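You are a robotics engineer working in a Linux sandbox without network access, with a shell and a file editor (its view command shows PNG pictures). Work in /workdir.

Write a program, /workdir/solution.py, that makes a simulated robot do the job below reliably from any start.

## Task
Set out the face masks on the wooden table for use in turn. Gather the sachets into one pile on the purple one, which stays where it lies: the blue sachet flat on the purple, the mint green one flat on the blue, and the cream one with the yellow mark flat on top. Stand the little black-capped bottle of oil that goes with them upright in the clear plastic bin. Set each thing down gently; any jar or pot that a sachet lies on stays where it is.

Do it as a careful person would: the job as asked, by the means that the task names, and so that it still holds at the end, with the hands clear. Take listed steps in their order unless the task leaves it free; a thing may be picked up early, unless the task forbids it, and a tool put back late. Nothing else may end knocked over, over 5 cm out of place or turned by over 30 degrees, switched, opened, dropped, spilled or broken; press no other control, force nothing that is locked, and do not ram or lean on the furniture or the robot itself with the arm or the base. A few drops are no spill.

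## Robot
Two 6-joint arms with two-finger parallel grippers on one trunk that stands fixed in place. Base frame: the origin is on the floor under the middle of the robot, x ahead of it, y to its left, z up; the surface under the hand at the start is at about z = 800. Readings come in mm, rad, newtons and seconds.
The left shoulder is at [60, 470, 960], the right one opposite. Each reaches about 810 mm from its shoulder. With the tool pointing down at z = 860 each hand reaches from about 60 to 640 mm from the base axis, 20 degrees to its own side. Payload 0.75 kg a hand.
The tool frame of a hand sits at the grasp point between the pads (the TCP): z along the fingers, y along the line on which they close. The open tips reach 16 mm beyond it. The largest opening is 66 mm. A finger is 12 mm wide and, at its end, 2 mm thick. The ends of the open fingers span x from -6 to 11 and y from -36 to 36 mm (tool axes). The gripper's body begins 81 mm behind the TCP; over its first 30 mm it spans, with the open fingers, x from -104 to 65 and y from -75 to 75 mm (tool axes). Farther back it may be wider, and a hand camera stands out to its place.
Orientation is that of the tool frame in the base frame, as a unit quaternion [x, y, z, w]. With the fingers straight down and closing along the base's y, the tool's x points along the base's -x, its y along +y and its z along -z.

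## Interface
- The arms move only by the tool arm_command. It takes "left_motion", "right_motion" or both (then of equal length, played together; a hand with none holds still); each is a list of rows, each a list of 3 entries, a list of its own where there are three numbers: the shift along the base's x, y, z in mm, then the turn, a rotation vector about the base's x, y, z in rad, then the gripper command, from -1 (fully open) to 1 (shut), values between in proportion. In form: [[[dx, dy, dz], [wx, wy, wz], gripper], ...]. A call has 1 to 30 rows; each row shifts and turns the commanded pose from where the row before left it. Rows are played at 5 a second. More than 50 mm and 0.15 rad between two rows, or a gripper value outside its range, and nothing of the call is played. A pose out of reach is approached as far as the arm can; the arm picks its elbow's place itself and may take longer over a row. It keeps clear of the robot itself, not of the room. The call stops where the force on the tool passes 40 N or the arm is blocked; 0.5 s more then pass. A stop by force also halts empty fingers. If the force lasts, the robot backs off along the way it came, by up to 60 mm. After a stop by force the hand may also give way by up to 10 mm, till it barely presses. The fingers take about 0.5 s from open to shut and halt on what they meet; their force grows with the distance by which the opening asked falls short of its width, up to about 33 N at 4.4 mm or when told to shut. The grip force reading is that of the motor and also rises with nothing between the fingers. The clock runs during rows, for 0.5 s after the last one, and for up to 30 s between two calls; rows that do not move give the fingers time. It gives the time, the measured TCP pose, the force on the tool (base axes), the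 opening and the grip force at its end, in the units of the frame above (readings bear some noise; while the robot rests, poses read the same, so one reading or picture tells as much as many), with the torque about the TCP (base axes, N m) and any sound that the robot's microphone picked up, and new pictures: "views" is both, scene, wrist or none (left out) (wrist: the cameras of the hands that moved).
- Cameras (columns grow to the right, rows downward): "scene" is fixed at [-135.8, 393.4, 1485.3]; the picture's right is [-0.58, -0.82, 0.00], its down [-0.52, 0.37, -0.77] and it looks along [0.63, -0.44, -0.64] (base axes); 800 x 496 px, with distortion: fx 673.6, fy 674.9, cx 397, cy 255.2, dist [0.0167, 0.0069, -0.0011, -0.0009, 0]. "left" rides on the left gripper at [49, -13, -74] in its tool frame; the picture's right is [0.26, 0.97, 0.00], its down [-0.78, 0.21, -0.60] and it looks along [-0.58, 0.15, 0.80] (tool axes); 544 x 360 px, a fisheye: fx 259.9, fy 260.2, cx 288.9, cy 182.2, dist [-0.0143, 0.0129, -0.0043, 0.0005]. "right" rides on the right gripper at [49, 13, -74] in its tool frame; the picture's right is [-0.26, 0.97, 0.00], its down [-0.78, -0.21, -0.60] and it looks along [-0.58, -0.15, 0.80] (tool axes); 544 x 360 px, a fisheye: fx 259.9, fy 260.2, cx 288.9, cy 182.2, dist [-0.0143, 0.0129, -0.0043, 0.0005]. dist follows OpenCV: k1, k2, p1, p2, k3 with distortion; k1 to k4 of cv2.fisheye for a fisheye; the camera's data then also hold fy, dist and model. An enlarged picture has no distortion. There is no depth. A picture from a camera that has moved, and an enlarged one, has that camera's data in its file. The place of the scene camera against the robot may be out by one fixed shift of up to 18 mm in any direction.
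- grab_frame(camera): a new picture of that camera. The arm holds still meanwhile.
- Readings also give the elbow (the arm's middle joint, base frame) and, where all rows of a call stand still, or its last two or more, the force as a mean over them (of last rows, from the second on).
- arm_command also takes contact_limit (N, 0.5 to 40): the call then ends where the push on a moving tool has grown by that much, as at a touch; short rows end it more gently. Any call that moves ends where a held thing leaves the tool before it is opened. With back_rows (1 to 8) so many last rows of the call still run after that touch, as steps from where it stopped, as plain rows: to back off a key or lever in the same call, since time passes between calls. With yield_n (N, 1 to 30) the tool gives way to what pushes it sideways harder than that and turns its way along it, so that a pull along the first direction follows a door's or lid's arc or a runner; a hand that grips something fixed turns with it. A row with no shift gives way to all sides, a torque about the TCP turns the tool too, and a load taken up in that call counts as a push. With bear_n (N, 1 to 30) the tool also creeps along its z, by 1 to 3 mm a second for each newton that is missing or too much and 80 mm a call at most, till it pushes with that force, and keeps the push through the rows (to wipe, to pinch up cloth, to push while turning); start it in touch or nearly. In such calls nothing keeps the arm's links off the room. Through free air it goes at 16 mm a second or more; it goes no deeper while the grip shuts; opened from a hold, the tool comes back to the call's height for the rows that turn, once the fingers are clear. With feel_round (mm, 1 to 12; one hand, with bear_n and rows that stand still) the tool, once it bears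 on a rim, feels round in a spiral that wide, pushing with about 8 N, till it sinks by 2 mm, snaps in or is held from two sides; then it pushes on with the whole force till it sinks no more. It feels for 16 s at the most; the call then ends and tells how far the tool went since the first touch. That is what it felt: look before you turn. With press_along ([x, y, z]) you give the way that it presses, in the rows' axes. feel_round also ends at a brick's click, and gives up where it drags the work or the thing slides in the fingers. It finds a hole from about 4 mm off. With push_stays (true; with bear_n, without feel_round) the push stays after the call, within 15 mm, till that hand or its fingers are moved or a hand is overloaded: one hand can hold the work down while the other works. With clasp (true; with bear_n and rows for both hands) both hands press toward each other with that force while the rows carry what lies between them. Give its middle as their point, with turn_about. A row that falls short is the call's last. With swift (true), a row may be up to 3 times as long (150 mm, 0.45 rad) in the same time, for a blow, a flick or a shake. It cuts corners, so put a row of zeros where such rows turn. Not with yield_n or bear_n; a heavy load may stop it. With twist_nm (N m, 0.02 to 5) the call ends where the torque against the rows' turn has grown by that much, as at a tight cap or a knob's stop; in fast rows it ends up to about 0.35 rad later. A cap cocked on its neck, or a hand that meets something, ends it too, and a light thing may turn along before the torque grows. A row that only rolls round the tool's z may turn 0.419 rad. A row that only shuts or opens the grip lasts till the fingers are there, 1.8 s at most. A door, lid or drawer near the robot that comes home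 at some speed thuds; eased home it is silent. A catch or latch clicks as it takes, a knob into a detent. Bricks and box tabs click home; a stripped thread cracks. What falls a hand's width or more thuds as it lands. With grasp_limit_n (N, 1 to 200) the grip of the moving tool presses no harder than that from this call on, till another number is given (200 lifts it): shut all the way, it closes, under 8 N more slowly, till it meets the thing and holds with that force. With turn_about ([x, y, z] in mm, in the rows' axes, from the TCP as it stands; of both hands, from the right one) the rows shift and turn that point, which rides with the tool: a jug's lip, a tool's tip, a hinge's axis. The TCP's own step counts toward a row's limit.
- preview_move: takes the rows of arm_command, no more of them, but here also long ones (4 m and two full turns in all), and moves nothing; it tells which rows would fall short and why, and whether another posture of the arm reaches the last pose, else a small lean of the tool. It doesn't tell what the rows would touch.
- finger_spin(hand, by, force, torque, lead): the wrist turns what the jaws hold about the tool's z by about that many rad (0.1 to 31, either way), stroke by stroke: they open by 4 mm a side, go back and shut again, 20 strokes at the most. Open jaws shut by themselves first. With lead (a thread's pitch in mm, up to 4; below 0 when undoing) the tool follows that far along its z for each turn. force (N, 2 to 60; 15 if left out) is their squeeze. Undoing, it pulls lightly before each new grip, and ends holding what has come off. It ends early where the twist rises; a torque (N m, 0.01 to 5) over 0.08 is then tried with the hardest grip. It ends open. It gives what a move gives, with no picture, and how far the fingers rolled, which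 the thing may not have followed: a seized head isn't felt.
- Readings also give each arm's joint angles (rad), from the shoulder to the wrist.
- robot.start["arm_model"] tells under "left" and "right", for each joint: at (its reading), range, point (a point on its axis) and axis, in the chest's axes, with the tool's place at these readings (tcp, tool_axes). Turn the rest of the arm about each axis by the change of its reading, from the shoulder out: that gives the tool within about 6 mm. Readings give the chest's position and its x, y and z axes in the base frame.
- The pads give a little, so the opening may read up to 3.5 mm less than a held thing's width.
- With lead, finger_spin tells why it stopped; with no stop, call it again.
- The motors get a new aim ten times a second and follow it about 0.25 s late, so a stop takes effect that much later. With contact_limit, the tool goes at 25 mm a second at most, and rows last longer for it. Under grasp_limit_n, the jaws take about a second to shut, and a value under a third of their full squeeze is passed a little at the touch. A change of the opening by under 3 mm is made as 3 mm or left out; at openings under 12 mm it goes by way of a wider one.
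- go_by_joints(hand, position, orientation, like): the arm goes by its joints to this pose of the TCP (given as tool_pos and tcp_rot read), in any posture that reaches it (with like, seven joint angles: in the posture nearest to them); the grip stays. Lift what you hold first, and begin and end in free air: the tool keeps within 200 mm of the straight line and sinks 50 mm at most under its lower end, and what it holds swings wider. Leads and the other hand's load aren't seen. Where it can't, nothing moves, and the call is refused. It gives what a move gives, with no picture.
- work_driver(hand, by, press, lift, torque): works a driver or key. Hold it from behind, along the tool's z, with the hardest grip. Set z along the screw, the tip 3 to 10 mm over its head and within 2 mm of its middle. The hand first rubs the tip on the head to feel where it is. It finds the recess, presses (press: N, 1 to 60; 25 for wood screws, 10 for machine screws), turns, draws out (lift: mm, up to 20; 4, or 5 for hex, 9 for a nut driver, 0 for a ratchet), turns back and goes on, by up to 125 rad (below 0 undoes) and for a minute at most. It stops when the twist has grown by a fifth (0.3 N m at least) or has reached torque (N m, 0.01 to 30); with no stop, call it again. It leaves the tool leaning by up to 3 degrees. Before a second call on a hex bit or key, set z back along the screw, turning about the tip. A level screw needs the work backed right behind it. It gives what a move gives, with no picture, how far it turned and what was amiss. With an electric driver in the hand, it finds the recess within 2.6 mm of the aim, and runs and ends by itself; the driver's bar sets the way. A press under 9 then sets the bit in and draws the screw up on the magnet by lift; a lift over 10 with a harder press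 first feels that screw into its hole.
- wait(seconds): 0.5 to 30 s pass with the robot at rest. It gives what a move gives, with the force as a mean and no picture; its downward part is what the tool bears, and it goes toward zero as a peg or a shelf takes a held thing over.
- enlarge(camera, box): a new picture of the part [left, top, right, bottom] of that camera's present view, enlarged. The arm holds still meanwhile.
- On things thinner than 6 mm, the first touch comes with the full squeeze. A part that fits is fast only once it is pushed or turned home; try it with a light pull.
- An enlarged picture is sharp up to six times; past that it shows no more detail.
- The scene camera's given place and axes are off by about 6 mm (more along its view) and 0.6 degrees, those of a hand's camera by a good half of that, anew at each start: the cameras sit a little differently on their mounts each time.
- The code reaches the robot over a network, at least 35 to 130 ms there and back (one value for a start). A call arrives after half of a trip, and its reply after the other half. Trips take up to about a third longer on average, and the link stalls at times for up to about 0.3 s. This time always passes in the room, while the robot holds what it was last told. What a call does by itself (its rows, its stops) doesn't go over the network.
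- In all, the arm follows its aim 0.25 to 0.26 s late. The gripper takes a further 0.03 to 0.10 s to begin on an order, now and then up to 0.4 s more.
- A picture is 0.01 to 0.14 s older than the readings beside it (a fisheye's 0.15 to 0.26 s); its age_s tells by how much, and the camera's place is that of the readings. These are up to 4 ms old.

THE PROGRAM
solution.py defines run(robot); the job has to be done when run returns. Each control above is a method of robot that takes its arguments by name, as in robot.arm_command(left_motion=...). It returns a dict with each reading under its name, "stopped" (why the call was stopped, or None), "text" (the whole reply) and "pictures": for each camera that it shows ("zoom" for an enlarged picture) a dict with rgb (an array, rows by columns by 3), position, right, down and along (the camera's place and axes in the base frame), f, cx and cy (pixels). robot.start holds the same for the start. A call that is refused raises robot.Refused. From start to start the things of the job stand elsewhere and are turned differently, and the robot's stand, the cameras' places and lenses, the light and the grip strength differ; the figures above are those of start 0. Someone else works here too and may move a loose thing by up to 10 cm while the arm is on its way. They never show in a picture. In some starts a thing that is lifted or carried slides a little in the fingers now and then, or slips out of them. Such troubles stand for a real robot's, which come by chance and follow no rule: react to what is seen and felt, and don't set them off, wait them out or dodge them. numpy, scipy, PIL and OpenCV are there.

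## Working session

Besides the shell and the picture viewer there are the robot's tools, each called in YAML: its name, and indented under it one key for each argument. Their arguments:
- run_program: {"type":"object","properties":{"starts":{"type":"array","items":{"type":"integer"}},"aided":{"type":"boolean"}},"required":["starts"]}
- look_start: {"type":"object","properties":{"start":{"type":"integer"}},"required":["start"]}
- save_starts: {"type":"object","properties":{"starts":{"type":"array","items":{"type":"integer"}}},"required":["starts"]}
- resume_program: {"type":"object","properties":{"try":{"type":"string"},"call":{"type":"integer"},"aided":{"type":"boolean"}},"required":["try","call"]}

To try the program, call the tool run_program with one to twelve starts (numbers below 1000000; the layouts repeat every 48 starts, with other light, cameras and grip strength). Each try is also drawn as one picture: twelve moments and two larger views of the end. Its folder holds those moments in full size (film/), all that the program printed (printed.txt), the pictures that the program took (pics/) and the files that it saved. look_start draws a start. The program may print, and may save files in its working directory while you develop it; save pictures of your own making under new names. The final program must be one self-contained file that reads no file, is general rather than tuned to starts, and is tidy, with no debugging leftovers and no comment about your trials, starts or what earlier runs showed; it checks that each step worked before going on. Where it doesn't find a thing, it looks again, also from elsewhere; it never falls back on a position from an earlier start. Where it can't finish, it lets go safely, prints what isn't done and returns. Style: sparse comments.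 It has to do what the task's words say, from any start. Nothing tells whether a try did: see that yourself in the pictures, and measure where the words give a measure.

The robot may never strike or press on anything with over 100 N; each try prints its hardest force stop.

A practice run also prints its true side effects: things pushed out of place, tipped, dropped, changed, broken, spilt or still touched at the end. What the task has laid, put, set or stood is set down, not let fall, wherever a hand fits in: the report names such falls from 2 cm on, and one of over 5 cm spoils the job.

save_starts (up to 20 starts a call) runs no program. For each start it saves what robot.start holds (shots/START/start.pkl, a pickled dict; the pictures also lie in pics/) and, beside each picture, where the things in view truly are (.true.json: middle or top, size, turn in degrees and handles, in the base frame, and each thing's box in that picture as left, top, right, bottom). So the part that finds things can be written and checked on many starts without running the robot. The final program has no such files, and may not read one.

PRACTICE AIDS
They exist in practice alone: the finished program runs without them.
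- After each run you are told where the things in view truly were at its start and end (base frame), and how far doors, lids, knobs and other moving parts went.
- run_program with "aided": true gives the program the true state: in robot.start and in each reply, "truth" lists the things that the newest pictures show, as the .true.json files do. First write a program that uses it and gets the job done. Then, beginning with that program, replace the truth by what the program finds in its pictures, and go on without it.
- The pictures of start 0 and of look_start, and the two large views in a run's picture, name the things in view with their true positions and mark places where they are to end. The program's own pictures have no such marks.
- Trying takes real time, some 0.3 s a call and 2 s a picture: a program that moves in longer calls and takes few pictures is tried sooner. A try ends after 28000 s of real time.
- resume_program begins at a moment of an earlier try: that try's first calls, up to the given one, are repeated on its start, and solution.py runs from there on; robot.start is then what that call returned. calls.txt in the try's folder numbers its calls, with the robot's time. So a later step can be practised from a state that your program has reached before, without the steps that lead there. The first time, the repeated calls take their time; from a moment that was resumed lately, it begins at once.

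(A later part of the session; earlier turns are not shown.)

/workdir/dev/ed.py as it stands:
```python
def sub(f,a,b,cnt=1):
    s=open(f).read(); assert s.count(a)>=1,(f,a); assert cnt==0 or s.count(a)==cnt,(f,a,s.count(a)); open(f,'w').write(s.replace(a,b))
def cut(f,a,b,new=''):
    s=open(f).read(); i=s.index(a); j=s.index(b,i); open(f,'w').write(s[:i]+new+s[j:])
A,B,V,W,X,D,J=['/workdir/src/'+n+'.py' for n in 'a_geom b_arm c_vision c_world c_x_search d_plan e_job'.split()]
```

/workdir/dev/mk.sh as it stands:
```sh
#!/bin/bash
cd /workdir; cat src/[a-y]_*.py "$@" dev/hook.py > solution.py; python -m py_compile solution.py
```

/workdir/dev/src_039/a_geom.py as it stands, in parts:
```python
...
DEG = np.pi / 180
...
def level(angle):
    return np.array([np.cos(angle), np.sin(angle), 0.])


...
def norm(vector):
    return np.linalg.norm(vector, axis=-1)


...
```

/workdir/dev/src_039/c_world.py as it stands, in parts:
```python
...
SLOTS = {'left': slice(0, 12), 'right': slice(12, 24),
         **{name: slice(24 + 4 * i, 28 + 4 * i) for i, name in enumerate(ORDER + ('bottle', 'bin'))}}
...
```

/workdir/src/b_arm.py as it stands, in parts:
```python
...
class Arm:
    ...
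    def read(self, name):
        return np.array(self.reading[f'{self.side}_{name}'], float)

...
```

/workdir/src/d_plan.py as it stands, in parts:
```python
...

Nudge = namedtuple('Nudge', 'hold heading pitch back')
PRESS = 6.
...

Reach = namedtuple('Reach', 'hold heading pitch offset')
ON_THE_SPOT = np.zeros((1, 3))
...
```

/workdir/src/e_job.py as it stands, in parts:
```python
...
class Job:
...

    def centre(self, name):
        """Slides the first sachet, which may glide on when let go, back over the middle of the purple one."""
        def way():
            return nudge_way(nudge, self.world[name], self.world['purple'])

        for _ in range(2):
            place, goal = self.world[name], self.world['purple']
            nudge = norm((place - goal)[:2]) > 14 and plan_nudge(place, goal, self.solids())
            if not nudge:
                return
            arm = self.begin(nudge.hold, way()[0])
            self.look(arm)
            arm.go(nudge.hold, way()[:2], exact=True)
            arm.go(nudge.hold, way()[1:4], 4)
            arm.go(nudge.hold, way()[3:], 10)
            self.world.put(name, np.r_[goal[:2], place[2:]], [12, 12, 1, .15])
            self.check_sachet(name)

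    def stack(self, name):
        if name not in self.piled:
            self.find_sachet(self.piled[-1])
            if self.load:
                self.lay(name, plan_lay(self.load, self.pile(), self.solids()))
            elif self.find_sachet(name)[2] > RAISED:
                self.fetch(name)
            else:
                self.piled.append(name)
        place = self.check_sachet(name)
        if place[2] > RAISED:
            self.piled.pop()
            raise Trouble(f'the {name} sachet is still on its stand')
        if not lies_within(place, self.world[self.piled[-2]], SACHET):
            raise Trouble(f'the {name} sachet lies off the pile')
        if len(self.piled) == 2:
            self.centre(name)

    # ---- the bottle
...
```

run_program:
  starts: [148,190,192,202]
  aided: true

```text
start 148: the program ran to its end; ended at 129 s after 68 calls; force stops 0; side effects: none; picture: runs/046_start148/film.png
truly, at the start (base frame, mm): oil dropper bottle middle [450.0, 66.0, 840.0], turned -90.0 degrees; clear organiser bin top [564.0, -148.0, 803.0], turned -175.0 degrees; face mask sachet middle [420.0, -74.0, 897.0], turned -90.0 degrees; face mask sachet middle [615.0, 119.0, 802.0], turned 141.0 degrees; face mask sachet middle [630.0, 276.0, 855.0], turned -90.0 degrees; face mask sachet middle [430.0, 206.0, 855.0], turned -90.0 degrees; cotton bud pot middle [420.0, -74.0, 847.0], turned -90.0 degrees; lid middle [450.0, 66.0, 874.0], turned -90.0 degrees; clear organiser bin middle [564.0, -148.0, 837.0], turned -175.0 degrees; clay mask jar middle [430.0, 206.0, 825.0], turned -90.0 degrees; face cream jar middle [630.0, 276.0, 825.0], turned -90.0 degrees
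truly, at the end (base frame, mm): oil dropper bottle middle [450.0, 66.0, 840.0], turned -90.0 degrees; clear organiser bin top [564.0, -148.0, 803.0], turned -175.0 degrees; face mask sachet middle [616.0, 114.0, 806.0]; face mask sachet middle [604.0, 136.0, 803.0]; face mask sachet middle [630.0, 276.0, 855.0], turned -90.0 degrees; face mask sachet middle [430.0, 206.0, 855.0], turned -90.0 degrees; lid middle [450.0, 66.0, 874.0], turned -90.0 degrees; clay mask jar middle [430.0, 206.0, 825.0], turned -90.0 degrees; face cream jar middle [630.0, 276.0, 825.0], turned -90.0 degrees; cotton bud pot middle [420.0, -77.0, 847.0], turned -89.0 degrees; clear organiser bin middle [564.0, -148.0, 837.0], turned -175.0 degrees
truly, parts that move: dial turns from 0 (shut) to 355 (open) degrees: 0 at the start, 0 to 0 on the way, 0 at the end
views 5
bl lu f102 p20 w2.0/2 w1.6/1 >-2 p47/48 s0 o20 (0 -7 t3) 
before [ 14. -22.] [(615, 119, 802), (628, 97, 807)] #57 N ('l', -53, 65, 30) (-14 9 t2) 
after [ 0. -5.] [(604, 136, 803), (616, 114, 806)] #68 Done: the sachets are piled and the bottle stands in the bin.
M235

start 190: the program ran to its end; ended at 129 s after 68 calls; force stops 0; side effects: none; picture: runs/046_start190/film.png
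truly, at the start (base frame, mm): oil dropper bottle middle [400.0, 101.0, 840.0], turned -90.0 degrees; clear organiser bin top [501.0, -153.0, 803.0], turned 3.0 degrees; face mask sachet middle [370.0, -39.0, 897.0], turned -90.0 degrees; face mask sachet middle [578.0, 159.0, 802.0], turned -180.0 degrees; face mask sachet middle [580.0, 311.0, 855.0], turned -90.0 degrees; face mask sachet middle [380.0, 241.0, 855.0], turned -90.0 degrees; cotton bud pot middle [370.0, -39.0, 847.0], turned -90.0 degrees; lid middle [400.0, 101.0, 874.0], turned -90.0 degrees; clear organiser bin middle [501.0, -153.0, 837.0], turned 3.0 degrees; clay mask jar middle [380.0, 241.0, 825.0], turned -90.0 degrees; face cream jar middle [580.0, 311.0, 825.0], turned -90.0 degrees
truly, at the end (base frame, mm): oil dropper bottle middle [400.0, 101.0, 840.0], turned -90.0 degrees; clear organiser bin top [501.0, -153.0, 803.0], turned 3.0 degrees; face mask sachet middle [579.0, 158.0, 808.0]; face mask sachet middle [556.0, 169.0, 803.0]; face mask sachet middle [580.0, 311.0, 855.0], turned -90.0 degrees; face mask sachet middle [380.0, 241.0, 855.0], turned -90.0 degrees; lid middle [400.0, 101.0, 874.0], turned -90.0 degrees; cotton bud pot middle [370.0, -42.0, 847.0], turned -89.0 degrees; clear organiser bin middle [501.0, -153.0, 837.0], turned 3.0 degrees; dial middle [-50.0, -720.0, 868.0], turned to 0.0 degrees (shut 0.0, open 355.0)
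truly, parts that move: dial turns from 0 (shut) to 355 (open) degrees: 0 at the start, 0 to 0 on the way, 0 at the end
views 5
bl lu f102 p20 w1.8/0 w1.9/4 >-1 p57/58 s0 o20 (9 3 t10) 
before [ 23. -11.] [(578, 159, 802), (601, 148, 806)] #59 N ('l', -31, 65, 0) (-12 13 t10) 
after [ 2. -1.] [(556, 169, 803), (579, 158, 808)] #68 Done: the sachets are piled and the bottle stands in the bin.
M235

start 192: the program ran to its end; ended at 112 s after 60 calls; force stops 0; side effects: none; picture: runs/046_start192/film.png
truly, at the start (base frame, mm): oil dropper bottle middle [400.0, 64.0, 840.0], turned -90.0 degrees; clear organiser bin top [521.0, -115.0, 803.0], turned -176.0 degrees; face mask sachet middle [370.0, -76.0, 897.0], turned -90.0 degrees; face mask sachet middle [520.0, 162.0, 802.0], turned 95.0 degrees; face mask sachet middle [580.0, 274.0, 855.0], turned -90.0 degrees; face mask sachet middle [380.0, 204.0, 855.0], turned -90.0 degrees; cotton bud pot middle [370.0, -76.0, 847.0], turned -90.0 degrees; lid middle [400.0, 64.0, 874.0], turned -90.0 degrees; clear organiser bin middle [521.0, -115.0, 837.0], turned -176.0 degrees; clay mask jar middle [380.0, 204.0, 825.0], turned -90.0 degrees; face cream jar middle [580.0, 274.0, 825.0], turned -90.0 degrees
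truly, at the end (base frame, mm): oil dropper bottle middle [400.0, 64.0, 840.0], turned -90.0 degrees; clear organiser bin top [521.0, -115.0, 803.0], turned -176.0 degrees; face mask sachet middle [522.0, 162.0, 806.0]; face mask sachet middle [498.0, 162.0, 803.0]; face mask sachet middle [580.0, 274.0, 855.0], turned -90.0 degrees; face mask sachet middle [379.0, 206.0, 855.0], turned -93.0 degrees; lid middle [400.0, 64.0, 874.0], turned -90.0 degrees; clay mask jar middle [380.0, 204.0, 825.0], turned -90.0 degrees; face cream jar middle [580.0, 274.0, 825.0], turned -90.0 degrees; cotton bud pot middle [370.0, -76.0, 847.0], turned -90.0 degrees; clear organiser bin middle [521.0, -115.0, 837.0], turned -176.0 degrees; dial middle [-50.0, -720.0, 868.0], turned to 0.0 degrees (shut 0.0, open 355.0)
truly, parts that move: dial turns from 0 (shut) to 355 (open) degrees: 0 at the start, 0 to 0 on the way, 0 at the end
views 5
bl ld f0 p20 w1.7/1 Tnan >+46 p67/68 s45 o20 (8 1 t3) 
before [23. -1.] [(520, 162, 802), (543, 161, 807)] #51 N ('l', -13, 80, 0) (-6 17 t5) 
after [2. 0.] [(498, 162, 803), (522, 162, 806)] #60 Done: the sachets are piled and the bottle stands in the bin.
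M234

start 202: the program ran to its end; ended at 125 s after 66 calls; force stops 0; side effects: none; picture: runs/046_start202/film.png
truly, at the start (base frame, mm): oil dropper bottle middle [450.0, 149.0, 840.0], turned -90.0 degrees; clear organiser bin top [581.0, -108.0, 803.0], turned -8.0 degrees; face mask sachet middle [420.0, 9.0, 897.0], turned -90.0 degrees; face mask sachet middle [610.0, 174.0, 802.0], turned -140.0 degrees; face mask sachet middle [630.0, 359.0, 855.0], turned -90.0 degrees; face mask sachet middle [430.0, 289.0, 855.0], turned -90.0 degrees; cotton bud pot middle [420.0, 9.0, 847.0], turned -90.0 degrees; lid middle [450.0, 149.0, 874.0], turned -90.0 degrees; clay mask jar middle [430.0, 289.0, 825.0], turned -90.0 degrees; clear organiser bin middle [581.0, -108.0, 837.0], turned -8.0 degrees; face cream jar middle [630.0, 359.0, 825.0], turned -90.0 degrees
truly, at the end (base frame, mm): oil dropper bottle middle [450.0, 149.0, 840.0], turned -90.0 degrees; clear organiser bin top [581.0, -108.0, 803.0], turned -8.0 degrees; face mask sachet middle [614.0, 172.0, 807.0]; face mask sachet middle [593.0, 178.0, 803.0]; face mask sachet middle [630.0, 359.0, 855.0], turned -90.0 degrees; face mask sachet middle [430.0, 289.0, 855.0], turned -90.0 degrees; lid middle [450.0, 149.0, 874.0], turned -90.0 degrees; clay mask jar middle [430.0, 289.0, 825.0], turned -90.0 degrees; face cream jar middle [630.0, 359.0, 825.0], turned -90.0 degrees; cotton bud pot middle [420.0, 4.0, 847.0], turned -89.0 degrees; clear organiser bin middle [581.0, -108.0, 837.0], turned -8.0 degrees; dial middle [0.0, -720.0, 868.0], turned to 0.0 degrees (shut 0.0, open 355.0); kitchen timer middle [0.0, -720.0, 837.0], turned -170.0 degrees
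truly, parts that move: dial turns from 0 (shut) to 355 (open) degrees: 0 at the start, 0 to 0 on the way, 0 at the end
views 5
bl lu f102 p20 w2.1/2 w1.8/1 >-8 p57/58 s0 o12 (9 -5 t5) 
before [21. -7.] [(610, 174, 802), (631, 167, 807)] #55 N ('l', -28, 65, 0) (-8 -3 t6) 
after [ 4. -2.] [(593, 178, 803), (614, 172, 807)] #66 Done: the sachets are piled and the bottle stands in the bin.
M235
```

```bash
cd /workdir; export OMP_NUM_THREADS=1 OPENBLAS_NUM_THREADS=1; cat > /tmp/e.py <<'E'
exec(open('dev/ed.py').read())
cut(D,"Nudge = namedtuple(","Reach = namedtuple(")
cut(J,"    def centre(self, name):","    def stack(self, name):")
sub(J,'''        if len(self.piled) == 2:
            self.centre(name)
''','')
E
python /tmp/e.py; cat > dev/shift.py <<'E'


def _shifts():
    done=set(); R={}
    def bump(self,name,tag):
        if tag in done: return
        done.add(tag); rng=R.setdefault(0,np.random.default_rng(int(abs(self.world['purple'][0]*1e3))))
        d=rng.uniform(25,100)*level(rng.uniform(0,6.28)); t=0 if name=='bottle' else rng.uniform(-.5,.5)
        self.world.mean[SLOTS[name]]+=np.r_[d,t]; print('{%s %d %d}'%(name[:3],norm(d),t/DEG),end=' ')
    def pre(m,f):
        g=getattr(Job,m)
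        def h(self,*a): f(self,*a); return g(self,*a)
        setattr(Job,m,h)
    pre('lay',lambda s,n,l: bump(s,'purple','p'))
    pre('pick',lambda s,n,g: n=='cream' and bump(s,n,'c'))
    pre('take_bottle',lambda s,r: bump(s,'bottle','b'))
    pre('put_bottle',lambda s,st: st is None and bump(s,'bin','n'))
_shifts()
E
dev/mk.sh dev/spy.py dev/shift.py
```

```text
(no output)
```

run_program:
  starts: [23,25,41,42,45,7]
  aided: true

```text
start 23: the program ran to its end; ended at 413 s after 251 calls; force stops 0; side effects: none; picture: runs/047_start23/film.png
truly, at the start (base frame, mm): oil dropper bottle middle [348.0, -10.0, 840.0], turned -90.0 degrees; clear organiser bin top [519.0, -202.0, 803.0], turned 160.0 degrees; face mask sachet middle [318.0, -150.0, 897.0], turned -90.0 degrees; face mask sachet middle [577.0, 31.0, 802.0], turned -48.0 degrees; face mask sachet middle [528.0, 200.0, 855.0], turned -90.0 degrees; face mask sachet middle [328.0, 130.0, 855.0], turned -90.0 degrees; lid middle [348.0, -10.0, 874.0], turned -90.0 degrees; cotton bud pot middle [318.0, -150.0, 847.0], turned -90.0 degrees; clay mask jar middle [328.0, 130.0, 825.0], turned -90.0 degrees; clear organiser bin middle [519.0, -202.0, 837.0], turned 160.0 degrees; face cream jar middle [528.0, 200.0, 825.0], turned -90.0 degrees
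truly, at the end (base frame, mm): oil dropper bottle middle [519.0, -201.0, 843.0], turned -158.0 degrees; clear organiser bin top [519.0, -202.0, 803.0], turned 160.0 degrees; face mask sachet middle [583.0, 18.0, 807.0]; face mask sachet middle [577.0, 31.0, 802.0], turned -48.0 degrees; face mask sachet middle [579.0, 30.0, 811.0]; face mask sachet middle [583.0, 32.0, 815.0]
views 6
bl rd f0 p20 w0.8/26 {pur 43 0} >+24 p38/39 s0 <pu0.32?41>~42 ~43 <pu0.18?46>Setback: the right arm cannot take up a planned pose
@46 >+26 p38/39 s0 o20 Setback: the right wrist would have to flip
@51 >+25 p38/39 s0 (-1 -10 t-17) 
mi lu f90 p20 w1.7/1 w1.9/1 >-50 p47/48 s0 (-2 4 t2) {cre 63 -7} 
cr lu f90 p20 <cr0.00?108>Setback: the cream sachet is not where it was
@108 
cr lu f78 p20 w2.1/0 w1.9/0 >-20 p47/48 s0 (3 3 t-1) {bot 88 0} 
bottle r p85 Setback: the bottle is not where it was
@169 
bottle r p72 w31.1 {bin 81 24} w30.9 dz-1 Done: the sachets are piled and the bottle stands in the bin.
M253

start 25: the program ran to its end; ended at 288 s after 160 calls; force stops 0; side effects: none; picture: runs/047_start25/film.png
truly, at the start (base frame, mm): oil dropper bottle middle [400.0, 31.0, 840.0], turned -90.0 degrees; clear organiser bin top [521.0, -185.0, 803.0], turned 5.0 degrees; face mask sachet middle [370.0, -109.0, 897.0], turned -90.0 degrees; face mask sachet middle [576.0, 20.0, 802.0], turned 179.0 degrees; face mask sachet middle [580.0, 241.0, 855.0], turned -90.0 degrees; face mask sachet middle [380.0, 171.0, 855.0], turned -90.0 degrees; cotton bud pot middle [370.0, -109.0, 847.0], turned -90.0 degrees; lid middle [400.0, 31.0, 874.0], turned -90.0 degrees; clay mask jar middle [380.0, 171.0, 825.0], turned -90.0 degrees; clear organiser bin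 middle [521.0, -185.0, 837.0], turned 5.0 degrees; face cream jar middle [580.0, 241.0, 825.0], turned -90.0 degrees
truly, at the end (base frame, mm): oil dropper bottle middle [527.0, -186.0, 843.0], turned -132.0 degrees; clear organiser bin top [521.0, -185.0, 803.0], turned 5.0 degrees; face mask sachet middle [506.0, 5.0, 805.0]; face mask sachet middle [576.0, 20.0, 802.0], turned 179.0 degrees; face mask sachet middle [580.0, 241.0, 855.0], turned -90.0 degrees; face mask sachet middle [380.0, 171.0, 855.0], turned -90.0 degrees
views 5
bl ru f90 p20 w0.8/0 w1.6/1 {pur 89 -26} >-14 p47/48 s20 <pu0.00?43>Setback: the pile is not where it was
@43 Setback: the right arm cannot take up a planned pose
@52 Setback: the right arm cannot take up a planned pose
@52 Setback: the right arm cannot take up a planned pose
@52 {bot 95 0} 
bottle r p72 Setback: the bottle is not where it was
@73 
bottle r p72 w30.0 {bin 62 -26} w30.0 dz1 Not done: the blue sachet is not on the pile; the mint sachet is not on the pile; the cream sachet is not on the pile
M241

start 41: the program ran to its end; ended at 614 s after 351 calls; force stops 0; side effects: none; picture: runs/047_start41/film.png
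truly, at the start (base frame, mm): oil dropper bottle middle [383.0, -60.0, 840.0], turned -90.0 degrees; clear organiser bin top [526.0, -259.0, 803.0], turned -158.0 degrees; face mask sachet middle [353.0, -200.0, 897.0], turned -90.0 degrees; face mask sachet middle [586.0, -9.0, 802.0], turned -142.0 degrees; face mask sachet middle [563.0, 150.0, 855.0], turned -90.0 degrees; face mask sachet middle [363.0, 80.0, 855.0], turned -90.0 degrees; clay mask jar middle [363.0, 80.0, 825.0], turned -90.0 degrees; lid middle [383.0, -60.0, 874.0], turned -90.0 degrees; cotton bud pot middle [353.0, -200.0, 847.0], turned -90.0 degrees; face cream jar middle [563.0, 150.0, 825.0], turned -90.0 degrees; clear organiser bin middle [526.0, -259.0, 837.0], turned -158.0 degrees
truly, at the end (base frame, mm): oil dropper bottle middle [532.0, -256.0, 843.0], turned -116.0 degrees; clear organiser bin top [526.0, -259.0, 803.0], turned -158.0 degrees; face mask sachet middle [581.0, -32.0, 807.0]; face mask sachet middle [586.0, -9.0, 802.0], turned -142.0 degrees; face mask sachet middle [570.0, -12.0, 810.0]; face mask sachet middle [571.0, -20.0, 814.0]; cotton bud pot middle [353.0, -197.0, 847.0], turned -90.0 degrees; lid middle [532.0, -256.0, 877.0], turned -116.0 degrees; dial middle [0.0, -770.0, 868.0], turned to 0.0 degrees (shut 0.0, open 355.0)
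truly, parts that move: dial turns from 0 (shut) to 355 (open) degrees: 0 at the start, 0 to 0 on the way, 0 at the end
views 6
bl ru f90 p20 w2.2/0 w2.2/1 {pur 32 -23} >+7 p47/48 s0 Setback: the right wrist would have to flip
@48 >+31 p47/48 s0 (-20 -1 t-3) 
mi lu f90 p20 w1.4/2 w2.2/0 >-52 p47/48 s20 (-7 -5 t-3) {cre 84 -10} 
cr lu f90 p20 <cr0.00?102>Setback: the cream sachet is not where it was
@102 Setback: the cream sachet is not to be seen
@159 
cr lu f102 p20 w1.8/2 ~226 w2.2/2 T0.24 >-52 p47/48 s20 (0 -12 t-6) {bot 38 0} 
bottle r p85 Setback: the bottle is not where it was
@267 
bottle r p72 w30.6 {bin 52 6} w30.6 dz-0 Done: the sachets are piled and the bottle stands in the bin.
M253

start 42: the program ran to its end; ended at 476 s after 278 calls; force stops 0; side effects: none; picture: runs/047_start42/film.png
truly, at the start (base frame, mm): oil dropper bottle middle [400.0, 155.0, 840.0], turned -90.0 degrees; clear organiser bin top [517.0, -124.0, 803.0], turned 86.0 degrees; face mask sachet middle [370.0, 15.0, 897.0], turned -90.0 degrees; face mask sachet middle [618.0, 98.0, 802.0], turned -87.0 degrees; face mask sachet middle [580.0, 365.0, 855.0], turned -90.0 degrees; face mask sachet middle [380.0, 295.0, 855.0], turned -90.0 degrees; cotton bud pot middle [370.0, 15.0, 847.0], turned -90.0 degrees; lid middle [400.0, 155.0, 874.0], turned -90.0 degrees; clay mask jar middle [380.0, 295.0, 825.0], turned -90.0 degrees; clear organiser bin middle [517.0, -124.0, 837.0], turned 86.0 degrees
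truly, at the end (base frame, mm): oil dropper bottle middle [522.0, -121.0, 843.0], turned -71.0 degrees; clear organiser bin top [517.0, -124.0, 803.0], turned 86.0 degrees; face mask sachet middle [663.0, 134.0, 806.0]; face mask sachet middle [618.0, 98.0, 802.0], turned -87.0 degrees; face mask sachet middle [661.0, 140.0, 810.0]; face mask sachet middle [662.0, 144.0, 813.0]; lid middle [380.0, 295.0, 848.0], turned -90.0 degrees; clay mask jar middle [380.0, 295.0, 825.0], turned -90.0 degrees; lid middle [580.0, 362.0, 848.0], turned -90.0 degrees; face cream jar middle [580.0, 362.0, 825.0], turned -90.0 degrees; dial middle [-50.0, -720.0, 868.0], turned to 0.0 degrees (shut 0.0, open 355.0)
truly, parts that move: dial turns from 0 (shut) to 355 (open) degrees: 0 at the start, 0 to 0 on the way, 0 at the end
views 6
bl lu f102 p20 w1.3/2 w1.7/1 {pur 71 14} >-50 p38/39 s0 <pu0.00?47><pu0.06?50>(3 -13 t-5) 
mi lu f90 p20 w2.0/3 w2.0/3 >-49 p38/39 s0 (-7 -3 t1) {cre 87 -5} 
cr lu f90 p20 <cr0.00?96>Setback: the cream sachet is not where it was
@96 
cr lu f102 p20 w2.0/1 w1.7/1 >-49 p38/39 s0 (-4 -5 t11) {bot 94 0} 
bottle l p85 Setback: the bottle is not where it was
@157 
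bottle l p60 w30.0 w30.0 dz1 
bottle r p85 w30.0 {bin 84 -8} w30.0 dz-0 Done: the sachets are piled and the bottle stands in the bin.
M248

start 45: the program ran to its end; ended at 429 s after 242 calls; force stops 0; side effects: none; picture: runs/047_start45/film.png
truly, at the start (base frame, mm): oil dropper bottle middle [350.0, 25.0, 840.0], turned -90.0 degrees; clear organiser bin top [480.0, -165.0, 803.0], turned 0.0 degrees; face mask sachet middle [320.0, -115.0, 897.0], turned -90.0 degrees; face mask sachet middle [585.0, 68.0, 802.0], turned -155.0 degrees; face mask sachet middle [530.0, 235.0, 855.0], turned -90.0 degrees; face mask sachet middle [330.0, 165.0, 855.0], turned -90.0 degrees; clay mask jar middle [330.0, 165.0, 825.0], turned -90.0 degrees; cotton bud pot middle [320.0, -115.0, 847.0], turned -90.0 degrees; lid middle [350.0, 25.0, 874.0], turned -90.0 degrees; face cream jar middle [530.0, 235.0, 825.0], turned -90.0 degrees; clear organiser bin middle [480.0, -165.0, 837.0], turned 0.0 degrees
truly, at the end (base frame, mm): oil dropper bottle middle [482.0, -164.0, 843.0], turned -151.0 degrees; clear organiser bin top [480.0, -165.0, 803.0], turned 0.0 degrees; face mask sachet middle [629.0, 30.0, 806.0]; face mask sachet middle [585.0, 68.0, 802.0], turned -155.0 degrees; face mask sachet middle [617.0, 26.0, 810.0]; face mask sachet middle [597.0, 46.0, 814.0]
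views 5
bl ru f90 p20 w2.1/1 w1.3/1 {pur 73 15} >+42 p38/39 s20 <pu0.40?44>Setback: the right wrist would have to flip
@44 >+11 p38/39 s20 o20 <pu0.37?47><pu0.36?50>(-2 16 t17) 
mi lu f90 p20 w2.0/1 w1.2/2 >-19 p47/48 s20 (-9 7 t3) {cre 97 -13} 
cr lu f90 p20 <cr0.00?101>Setback: the cream sachet is not where it was
@101 
cr lu f78 p20 w2.0/2 w1.3/1 >-18 p47/48 s0 (-4 -1 t-9) {bot 59 0} 
bottle r p85 Setback: the bottle is not where it was
@159 
bottle r p72 w30.9 {bin 69 23} w30.7 dz0 Done: the sachets are piled and the bottle stands in the bin.
M249

start 7: the program ran to its end; ended at 468 s after 260 calls; force stops 0; side effects: none; picture: runs/047_start7/film.png
truly, at the start (base frame, mm): oil dropper bottle middle [284.0, -60.0, 840.0], turned -90.0 degrees; clear organiser bin top [432.0, -244.0, 803.0], turned -65.0 degrees; face mask sachet middle [254.0, -200.0, 897.0], turned -90.0 degrees; face mask sachet middle [414.0, -50.0, 802.0], turned 0.0 degrees; face mask sachet middle [464.0, 150.0, 855.0], turned -90.0 degrees; face mask sachet middle [264.0, 80.0, 855.0], turned -90.0 degrees; lid middle [264.0, 80.0, 848.0], turned -90.0 degrees; clay mask jar middle [264.0, 80.0, 825.0], turned -90.0 degrees; lid middle [464.0, 150.0, 848.0], turned -90.0 degrees; lid middle [284.0, -60.0, 874.0], turned -90.0 degrees; face cream jar middle [464.0, 150.0, 825.0], turned -90.0 degrees; clear organiser bin middle [432.0, -244.0, 837.0], turned -65.0 degrees; cotton bud pot middle [254.0, -200.0, 847.0], turned -90.0 degrees
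truly, at the end (base frame, mm): oil dropper bottle middle [435.0, -243.0, 843.0], turned 15.0 degrees; clear organiser bin top [432.0, -244.0, 803.0], turned -65.0 degrees; face mask sachet middle [413.0, -56.0, 807.0]; face mask sachet middle [414.0, -50.0, 802.0], turned 0.0 degrees; face mask sachet middle [412.0, -46.0, 811.0]; face mask sachet middle [404.0, -38.0, 815.0]; lid middle [435.0, -243.0, 877.0], turned 15.0 degrees; cotton bud pot middle [254.0, -200.0, 847.0], turned -90.0 degrees; clear organiser bin middle [432.0, -244.0, 837.0], turned -65.0 degrees
views 8
bl ru f102 p20 w1.8/0 w1.9/4 {pur 30 28} >+55 p67/68 s0 ~53 (-3 -2 t-19) 
mi lu f90 p20 w1.9/2 w1.9/3 >-85 p47/48 s0 (-8 -2 t0) {cre 90 -13} 
cr lu f90 p20 <cr0.00?112>Setback: the cream sachet is not where it was
@112 
cr lu f78 p20 w1.9/4 w1.9/3 >-35 p57/58 s0 (-14 4 t-3) {bot 34 0} 
bottle r p85 Setback: the bottle is not where it was
@175 
bottle r p72 w30.1 {bin 50 -4} w30.1 dz2 Done: the sachets are piled and the bottle stands in the bin.
M250
```

```bash
cd /workdir; ls; ls src dev; wc -l src/*; cat src/e_job.py
```

```text
__pycache__
dev
pics
runs
shots
solution.py
src
start0
tools
view
dev:
aid.py
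arc.py
arc2.py
arm.py
base.py
bite.py
bpics.py
bpics2.py
brute.py
brute2.py
calls.py
deep.py
e1.py
e2.py
e3.py
e4.py
e5.py
e6.py
ed.py
fallen.py
fallen2.py
fallen3.py
fits.py
fitstat.py
gaps.py
hangs.py
heldpics.py
hook.py
l1.py
l2.py
lagdata.py
layend.py
ld.py
lib.py
limit.py
mk.sh
nobottle.py
offs.py
only_blue.py
only_bottle.py
pivot.py
plans.py
rel.py
seefilm.py
seepics.py
shift.py
side.py
soft.py
spy.py
spy_arc.py
spy_bite.py
spy_nudge.py
src_015
src_019
src_022
src_030
src_033
src_039
tb.py
theld.py
tlying.py
top.py
topple.py
tp2.py
tplan.py
tplan_pre.py
track.py
tsurvey.py
vis.py
whyplan.py
x1.py
x2.py

src:
a_geom.py
b_arm.py
c_vision.py
c_world.py
c_x_search.py
d_plan.py
e_job.py
  133 src/a_geom.py
  179 src/b_arm.py
  203 src/c_vision.py
   80 src/c_world.py
   99 src/c_x_search.py
  388 src/d_plan.py
  434 src/e_job.py
 1516 total


# ---------------------------------------------------------------- the job

OVERVIEW = ((400, 220), (570, 170), (420, -10), (380, -150), (510, -170))
WIDER = ((300, 80), (640, 20), (330, 340), (560, 350), (330, -280), (720, 200), (450, 480), (470, -320))
TRIES, KEPT_SHOTS = 4, 12
RAISED = TABLE + 30


class Job:
    def __init__(self, robot):
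        self.world, self.shots, self.hints = World(), deque(maxlen=KEPT_SHOTS), {}
        self.stands, self.piled = {}, ['purple']
        self.arms = {side: Arm(robot, side) for side in SHOULDER}
        self.out, self.load, self.stop, self.bin_checked, self.failed = set(SHOULDER), None, None, False, []
        self.failures = Trouble, robot.Refused

    def solids(self, without=None):
        world = self.world
        solids = [PLATFORM] + [stand for name, stand in self.stands.items() if name != without]
        for name, place in world.sachets.items():
            if name != without and (name not in self.piled or without == 'bottle'):
                solids += [slab(place), stand_under(place)]
        if 'bottle' in world.known and without != 'bottle':
            solids.append(cylinder(world['bottle'], BOTTLE_RADIUS, BOTTLE_HEIGHT))
        if 'bin' in world.known:
            solids.append(Solid(world['bin'], BIN, 16., without == 'bottle'))
        return solids

    def park(self, side):
        rest = waypoint([290, 540 * OUTWARD[side], 1090], 15 * DEG * OUTWARD[side], 80 * DEG, 66)
        self.arms[side].swing(inverse(side, *poses(Hold(side, 0), rest))[0], 66, self.solids())
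        self.out.discard(side)

    def use(self, side):
        for other in self.out - {side}:
            self.park(other)
        self.out.add(side)
        return self.arms[side]

    def begin(self, hold, point):
        """Brings an empty hand to the raised first point of a way."""
        arm = self.use(hold.side)
        arm.swing(arm.solve(hold, point[None])[0], point[5], self.solids())
        return arm

    def convey(self, point):
        """Brings the laden hand to a raised point."""
        hold = self.load.hold
        arm = self.arms[hold.side]
        arm.slack[:] = 0
        if not arm.anchored:
            arm.anchor()
        arm.go(hold, carry(hold, arm.point(hold), opened(point, arm.opening), self.solids())[1], 20)
        if self.bottle_lost():
            raise Trouble('the bottle has left the fingers')
        return arm

    def bottle_lost(self):
        return isinstance(self.load, Reach) and self.arms[self.load.hold.side].read('width') < 8

    # ---- looking

    def identify(self, shot, name):
        """Looks for a sachet all over a picture."""
        layer, slack = self.piled.index(name) if name in self.piled else 0, shot.slack
        heights = TABLE + SACHET[2] + np.array([2 * SACHET[2] * layer, *STAND_HEIGHTS * (name != 'purple')])
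        for score, place in search_sachet(shot, name, heights, self.world.sachets):
            low = name in self.piled and place[2] < RAISED
            doubt = [30, 30, .5 if low else 20, .4]
            if score < .25:
                return
            self.hints[name] = max(self.hints.get(name, (0,)), (score, *place[:3]))
            trial = self.world.copy()
            trial.put(name, place, doubt)
            fitting = trial.update(shot, list(trial.sachets))[name]
            sure = score > .45 and abs(trial[name][2] - place[2]) < 10 and shot.bounds(name, trial.sachets, fitting, not low)
            shot.slack = slack
            shot.calibrate(self.world[shot.side])
            if sure:
                self.world.put(name, trial[name], doubt)
                return

    def forget(self, name):
        self.hints[name] = (.3, *self.world[name][:3])
        self.world.known.discard(name)

    def look(self, arm, watch=None, seek=(), doubtful=False):
        """Takes a picture into the estimate, and tells how much of a watched sachet's outline fits, shifted or not."""
        shot = arm.shoot()
        shot.calibrate(self.world[arm.side])
        if isinstance(self.load, Grasp):
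            point = arm.point(self.load.hold)
            blank(shot.clear, shot.pixels(sheet_points(self.load, point[None], droop(point[4:5]))), 12)
        self.world.aim(shot)
        for name in seek:
            if name not in self.world.known:
                self.identify(shot, name)
        worlds = [self.world]
        if watch in self.world.known:
            worlds.append(self.world.copy())
            worlds[1].put(watch, self.world[watch], [15, 15, 3, .2])
        fits, first = [], shot.slack
        for world in worlds:
            shot.slack = first
            shot.calibrate(world[arm.side])
            fits.append((len(world.update(shot, list(world.sachets)).get(watch, ())), shot.slack))
        moved = fits[-1][0] > 1.15 * fits[0][0] + 6
        self.world, (count, shot.slack) = worlds[moved], fits[moved]
        shot.calibrate(self.world[arm.side])
        arm.offsets, arm.slack = self.world[arm.side][:6], shot.slack[:3].copy()
        self.shots.append(shot)
        if watch in self.world.known and not doubtful and shot.tint(watch, self.world.sachets) < .35:
            self.forget(watch)
        if watch not in self.world.known:
            return 0.
        return count / max(shot.open_edge(watch, self.world.sachets), 36)

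    def view(self, target, distance=340., choice=0, **options):
        """Looks at a point with the handiest camera, or with the laden hand's from somewhere above."""
        if self.load:
            hold = self.load.hold
            here = self.arms[hold.side].point(hold)
            spot = target[:2] + (60 * level(2.4 * choice) - 40 * level(here[3]))[:2]
            return self.look(self.convey(within_reach(hold, np.r_[spot, here[2:]])), **options)
        views = [(cost + 3 * (side not in self.out), side, joints)
                 for side in SHOULDER for cost, side, joints in viewpoints(side, np.array(target, float), distance)]
        if not views:
            return 0.
        _, side, joints = sorted(views, key=lambda view: view[0])[choice % len(views)]
        arm = self.use(side)
        arm.swing(joints - arm.offsets, 66, self.solids())
        return self.look(arm, **options)

    def calibrated(self, shots):
        for shot in shots:
            shot.calibrate(self.world[shot.side])
        return shots

    def recent(self, count):
        return self.calibrated(list(self.shots)[-count:])

    def find_sachet(self, name):
        spots = iter(OVERVIEW + WIDER)
        for attempt in range(18):
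            if name in self.world.known:
                return self.world[name]
            hint = self.hints.pop(name, None)
            if hint and attempt % 4 < 3:
                self.view(hint[1:], 380, 3 * (attempt % 4) + attempt // 4, seek=[name])
            else:
                self.view([*next(spots, OVERVIEW[0]), TABLE + 30], 400, seek=[name])
        raise Trouble(f'the {name} sachet is not to be seen')

    def check_sachet(self, name):
        if name in self.world.known and self.view(self.world[name][:3], 300, watch=name) < .4:
            self.forget(name)
        return self.find_sachet(name)

    def spot_bottle(self, guess, least):
        """Tells whether the newest picture has the bottle about at a place, and notes where."""
        search = search_lying if lying(guess) else search_standing
        score, place = search(self.recent(1), self.world.sachets, around(guess, 16))
        if score > least:
            self.world.put_beside('bottle', place)
        else:
            self.world.known.discard('bottle')
        return score > least

    def guess_bottle(self, count, allowed):
        allowed = allowed & (wood_share(self.recent(KEPT_SHOTS), self.world.sachets) > .3)
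        finds = [search(self.recent(count), self.world.sachets, allowed) for search in (search_standing, search_lying)]
        return max(finds, key=lambda find: find[0])[1]

    def find_bottle(self):
        """Looks at the bottle's place, then round about; it takes several views to tell standing from fallen."""
        guess = last = self.world['bottle']
        untried = around(last, 350)
        for attempt in range(6):
            if 'bottle' not in self.world.known:
                self.view([*(last[:3] + 35 * attempt * level(2.4 * attempt))[:2], TABLE + 50], 400)
                guess = self.guess_bottle(1, untried)
                untried &= ~around(guess, 30)
                for step in range(3):
                    self.view([*(guess[:3] + 60 * level(2.1 * step))[:2], TABLE + 50], 380, step)
                guess = self.guess_bottle(3, around(guess, 120))
            self.view([*guess[:2], TABLE + 70], 300, attempt)
            if self.spot_bottle(guess, .58):
                return self.world['bottle']
        raise Trouble('the bottle is not to be seen')

    def find_bin(self):
        """Looks at the bin from three places at a time till it shows twice in the same place."""
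        for attempt in range(4):
            for step, offset in enumerate(([0, 0, 0], [45, 45, 0], [0, -60, 0])):
                self.view(self.world['bin'][:3] + offset, 300, 2 * attempt + step)
            last, place = self.world['bin'], search_bin(self.recent(3), self.world.sachets, around(self.world['bin'], 140))[1]
            self.world.put_beside('bin', place)
            if norm((place - last)[:2]) < 14 and abs(wrap(place[3] - last[3], np.pi)) < 8 * DEG:
                return
        raise Trouble('the bin is not to be made out')

    def survey(self):
        self.use('left')
        for spot in OVERVIEW:
            self.view([*spot, TABLE + 30], 400, seek=ORDER)
        overview = self.recent(len(OVERVIEW))
        for name in ORDER:
            with suppress(Trouble):
                self.find_sachet(name)
        self.calibrated(overview)
        self.world.put_beside('bottle', search_standing(overview, self.world.sachets)[1])
        self.world.put_beside('bin', search_bin(overview, self.world.sachets)[1])

    # ---- the sachets

    def pile(self):
        """Where the pile takes the next sachet: between the middles of its lowest and its uppermost one."""
        first, last = self.world[self.piled[0]], self.world[self.piled[-1]]
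        return np.r_[(first[:2] + last[:2]) / 2, TABLE + SACHET[2] * (2 * len(self.piled) - 1), first[3]]

    def pick(self, name, grasp):
        def way():
            return grasp_way(grasp, self.world[name])

        arm, hold = self.begin(grasp.hold, way()[0]), grasp.hold
        for step, least in enumerate((.4, .25)):
            if self.look(arm, watch=name) < least:
                self.forget(name)
                raise Trouble(f'the {name} sachet is not where it was')
            arm.go(hold, way()[step:step + 2], exact=step > 0)
        self.look(arm)
        place = self.world[name]
        take, draw = grasp_way(grasp, place), draw_way(grasp, place)
        self.stands.setdefault(name, stand_under(place))
        self.forget(name)
        arm.go(hold, take[2:4], 8, exact=True)
        arm.go(hold, take[3:6], 4)
        if grasp.draw:
            arm.pinch()
            arm.go(hold, draw[:2], 4)
            arm.go(hold, draw[1:5], 4, exact=True)
            arm.go(hold, draw[4:], 4)
        arm.pinch()
        self.load = grasp
        arm.go(hold, opened(take[5:], PINCH))
        self.look(arm)
        if self.shots[-1].tint(name, {name: place}) > .65:
            self.load = None
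            raise Trouble(f'the {name} sachet has stayed on its stand')

    def withdraw(self, last):
        """Opens the fingers and draws them out from under the laid sachet."""
        hold, self.load = self.load.hold, None
        arm, away = self.arms[hold.side], release_way(hold, last)
        arm.go(hold, away[:2], 6)
        arm.go(hold, away[1:3], 5)
        arm.go(hold, away[2:], 15)

    def lay(self, name, lay):
        def way():
            return lay_way(grasp, lay, self.pile())[0]

        def look():
            self.look(arm, watch=beneath, doubtful=beneath != 'purple')
            if beneath not in self.world.known:
                raise Trouble('the pile is not where it was')

        grasp, beneath = self.load, self.piled[-1]
        arm = self.convey(way()[0])
        look()
        arm.go(grasp.hold, way()[:2])
        look()
        down = way()[1:]
        arm.go(grasp.hold, down, 8, exact=True)
        self.world.put(name, self.pile() + [0, 0, 2 * SACHET[2], lay.turn - grasp.angle], [12, 12, 1, .15])
        self.piled.append(name)
        self.withdraw(down[-1])

    def fetch(self, name):
        place, solids = self.world[name], self.solids(name)
        stand = self.stands.get(name, stand_under(place))
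        grasp, lay = plan_sachet(place, stand.place, self.pile(), solids, solids + [stand], self.failed)
        self.failed.append(grasp)
        self.pick(name, grasp)
        self.lay(name, lay)

    def stack(self, name):
        if name not in self.piled:
            self.find_sachet(self.piled[-1])
            if self.load:
                self.lay(name, plan_lay(self.load, self.pile(), self.solids()))
            elif self.find_sachet(name)[2] > RAISED:
                self.fetch(name)
            else:
                self.piled.append(name)
        place = self.check_sachet(name)
        if place[2] > RAISED:
            self.piled.pop()
            raise Trouble(f'the {name} sachet is still on its stand')
        if not lies_within(place, self.world[self.piled[-2]], SACHET):
            raise Trouble(f'the {name} sachet lies off the pile')

    # ---- the bottle

    def bin_floor(self):
        return self.world['bin'] + [0, 0, BIN_FLOOR - BIN[2], 0]

    def take_bottle(self, reach):
        arm, hold = self.begin(reach.hold, bottle_way(reach, self.world['bottle'], True)[0]), reach.hold
        for step in range(2):
            self.look(arm)
            if not self.spot_bottle(self.world['bottle'], .38):
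                raise Trouble('the bottle is not where it was')
            arm.go(hold, bottle_way(reach, self.world['bottle'], True)[step:step + 2], 8, exact=True)
        arm.grip(2 * BOTTLE_RADIUS + 6)
        arm.grip(0)
        arm.pause()
        if not -4.5 < arm.read('width') - 2 * BOTTLE_RADIUS < .5:
            arm.grip(58, 6)
            self.world.known.discard('bottle')
            raise Trouble('the fingers are not well round the bottle')
        self.load = reach
        arm.go(hold, opened(bottle_way(reach, self.world['bottle'])[::-1], 0), 10)

    def put_bottle(self, stop):
        """Sets the bottle down at a stop, or without one in the bin; by touch, as it may have slid in the fingers."""
        goal, offsets = (self.bin_floor(), IN_THE_BIN) if stop is None else (stop, ON_THE_SPOT)
        hold, reach = self.load.hold, plan_put(self.load, goal, offsets, self.solids('bottle'))
        way = opened(bottle_way(reach, goal), 0)
        arm = self.convey(way[0])
        self.look(arm)
        if stop is None and not self.bin_checked:
            self.bin_checked = True
            if norm((search_bin(self.recent(1), self.world.sachets, around(goal, 140))[1] - goal)[:2]) > 16:
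                self.find_bin()
                return self.put_bottle(stop)
        arm.go(hold, way[:2], 8)
        if arm.lower(hold, way[2]) > 58 or self.bottle_lost():
            raise Trouble('the bottle found no footing')
        self.world.put_beside('bottle', np.r_[placed(goal, reach.offset), goal[3]])
        self.load = None
        arm.release()

    def stand_bottle(self):
        self.bin_checked = False
        self.find_bin()
        if self.load:
            self.put_bottle(self.stop)
        for leg in range(5):
            foot, goal, solids = self.find_bottle(), self.bin_floor(), self.solids('bottle')
            if not lying(foot) and lies_within(foot, goal, BIN - BOTTLE_RADIUS):
                return
            ways = [(*plan_bottle(foot, goal, IN_THE_BIN, solids, self.failed), None)]
            if ways[0][0] > 22 + 12 * leg:
                spots = bare_table(self.recent(KEPT_SHOTS), self.world.sachets)
                ways.append(plan_relay(foot, goal, spots, solids, self.failed))
            _, reach, self.stop = min(ways, key=lambda way: way[0])
            if reach is None:
                raise Trouble('there is no way to take the bottle to the bin')
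            self.failed.append(reach)
            self.take_bottle(reach)
            self.failed.pop()
            self.put_bottle(self.stop)
        raise Trouble('the bottle has not come to stand in the bin')

    # ---- setbacks

    def back_off(self):
        if self.bottle_lost():
            self.world.put_beside('bottle', np.r_[self.arms[self.load.hold.side].true_pose()[0][:2], TABLE, 0])
            self.world.known.discard('bottle')
            self.load = None
        for side in self.out:
            arm = self.arms[side]
            tcp, axes = arm.true_pose()
            height = carry_height(self.load) if isinstance(self.load, Grasp) else TABLE + 190
            if tcp[2] < height - 20:
                with suppress(*self.failures):
                    if not self.load:
                        arm.grip(max(arm.opening, 14))
                        arm.shift(-70 * axes[:, 2], 6)
                    arm.shift((height + 15 - arm.true_pose()[0][2]) * UP, 10)

    def let_go(self):
        """Sets down what is held: a sachet where the pile last lay, the bottle where it stood, or else on the spot."""
        hold = self.load.hold
        arm = self.arms[hold.side]
        with suppress(*self.failures):
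            if isinstance(self.load, Grasp):
                way = lay_way(self.load, plan_lay(self.load, self.pile(), self.solids()), self.pile())[0]
                self.convey(way[0]).go(hold, way, 8)
                self.withdraw(way[-1])
            else:
                self.put_bottle(self.world['bottle'])
        if self.load:
            self.load = None
            with suppress(*self.failures):
                here = arm.point(hold)
                arm.lower(hold, shifted(here, (TABLE + 15 - here[2]) * UP))
            with suppress(*self.failures):
                arm.release()

    def attempt(self, step, *arguments):
        """Tries a step a few times, and tells whether it was done."""
        self.failed = []
        for _ in range(TRIES):
            try:
                step(*arguments)
                return True
            except self.failures as trouble:
                print('Setback:', trouble)
                self.back_off()
        if self.load:
            self.let_go()
        return False

    def do(self):
        """Returns what is left undone."""
        undone, ready = [], self.attempt(self.survey)
        for name in ORDER[1:]:
            if undone or not (ready and self.attempt(self.stack, name)):
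                undone.append(f'the {name} sachet is not on the pile')
        if not (ready and self.attempt(self.stand_bottle)):
            undone.append('the bottle does not stand in the bin')
        for side in list(self.out):
            self.attempt(self.park, side)
        return undone


def run(robot):
    undone = Job(robot).do()
    print('Not done: ' + '; '.join(undone) if undone else 'Done: the sachets are piled and the bottle stands in the bin.')
```

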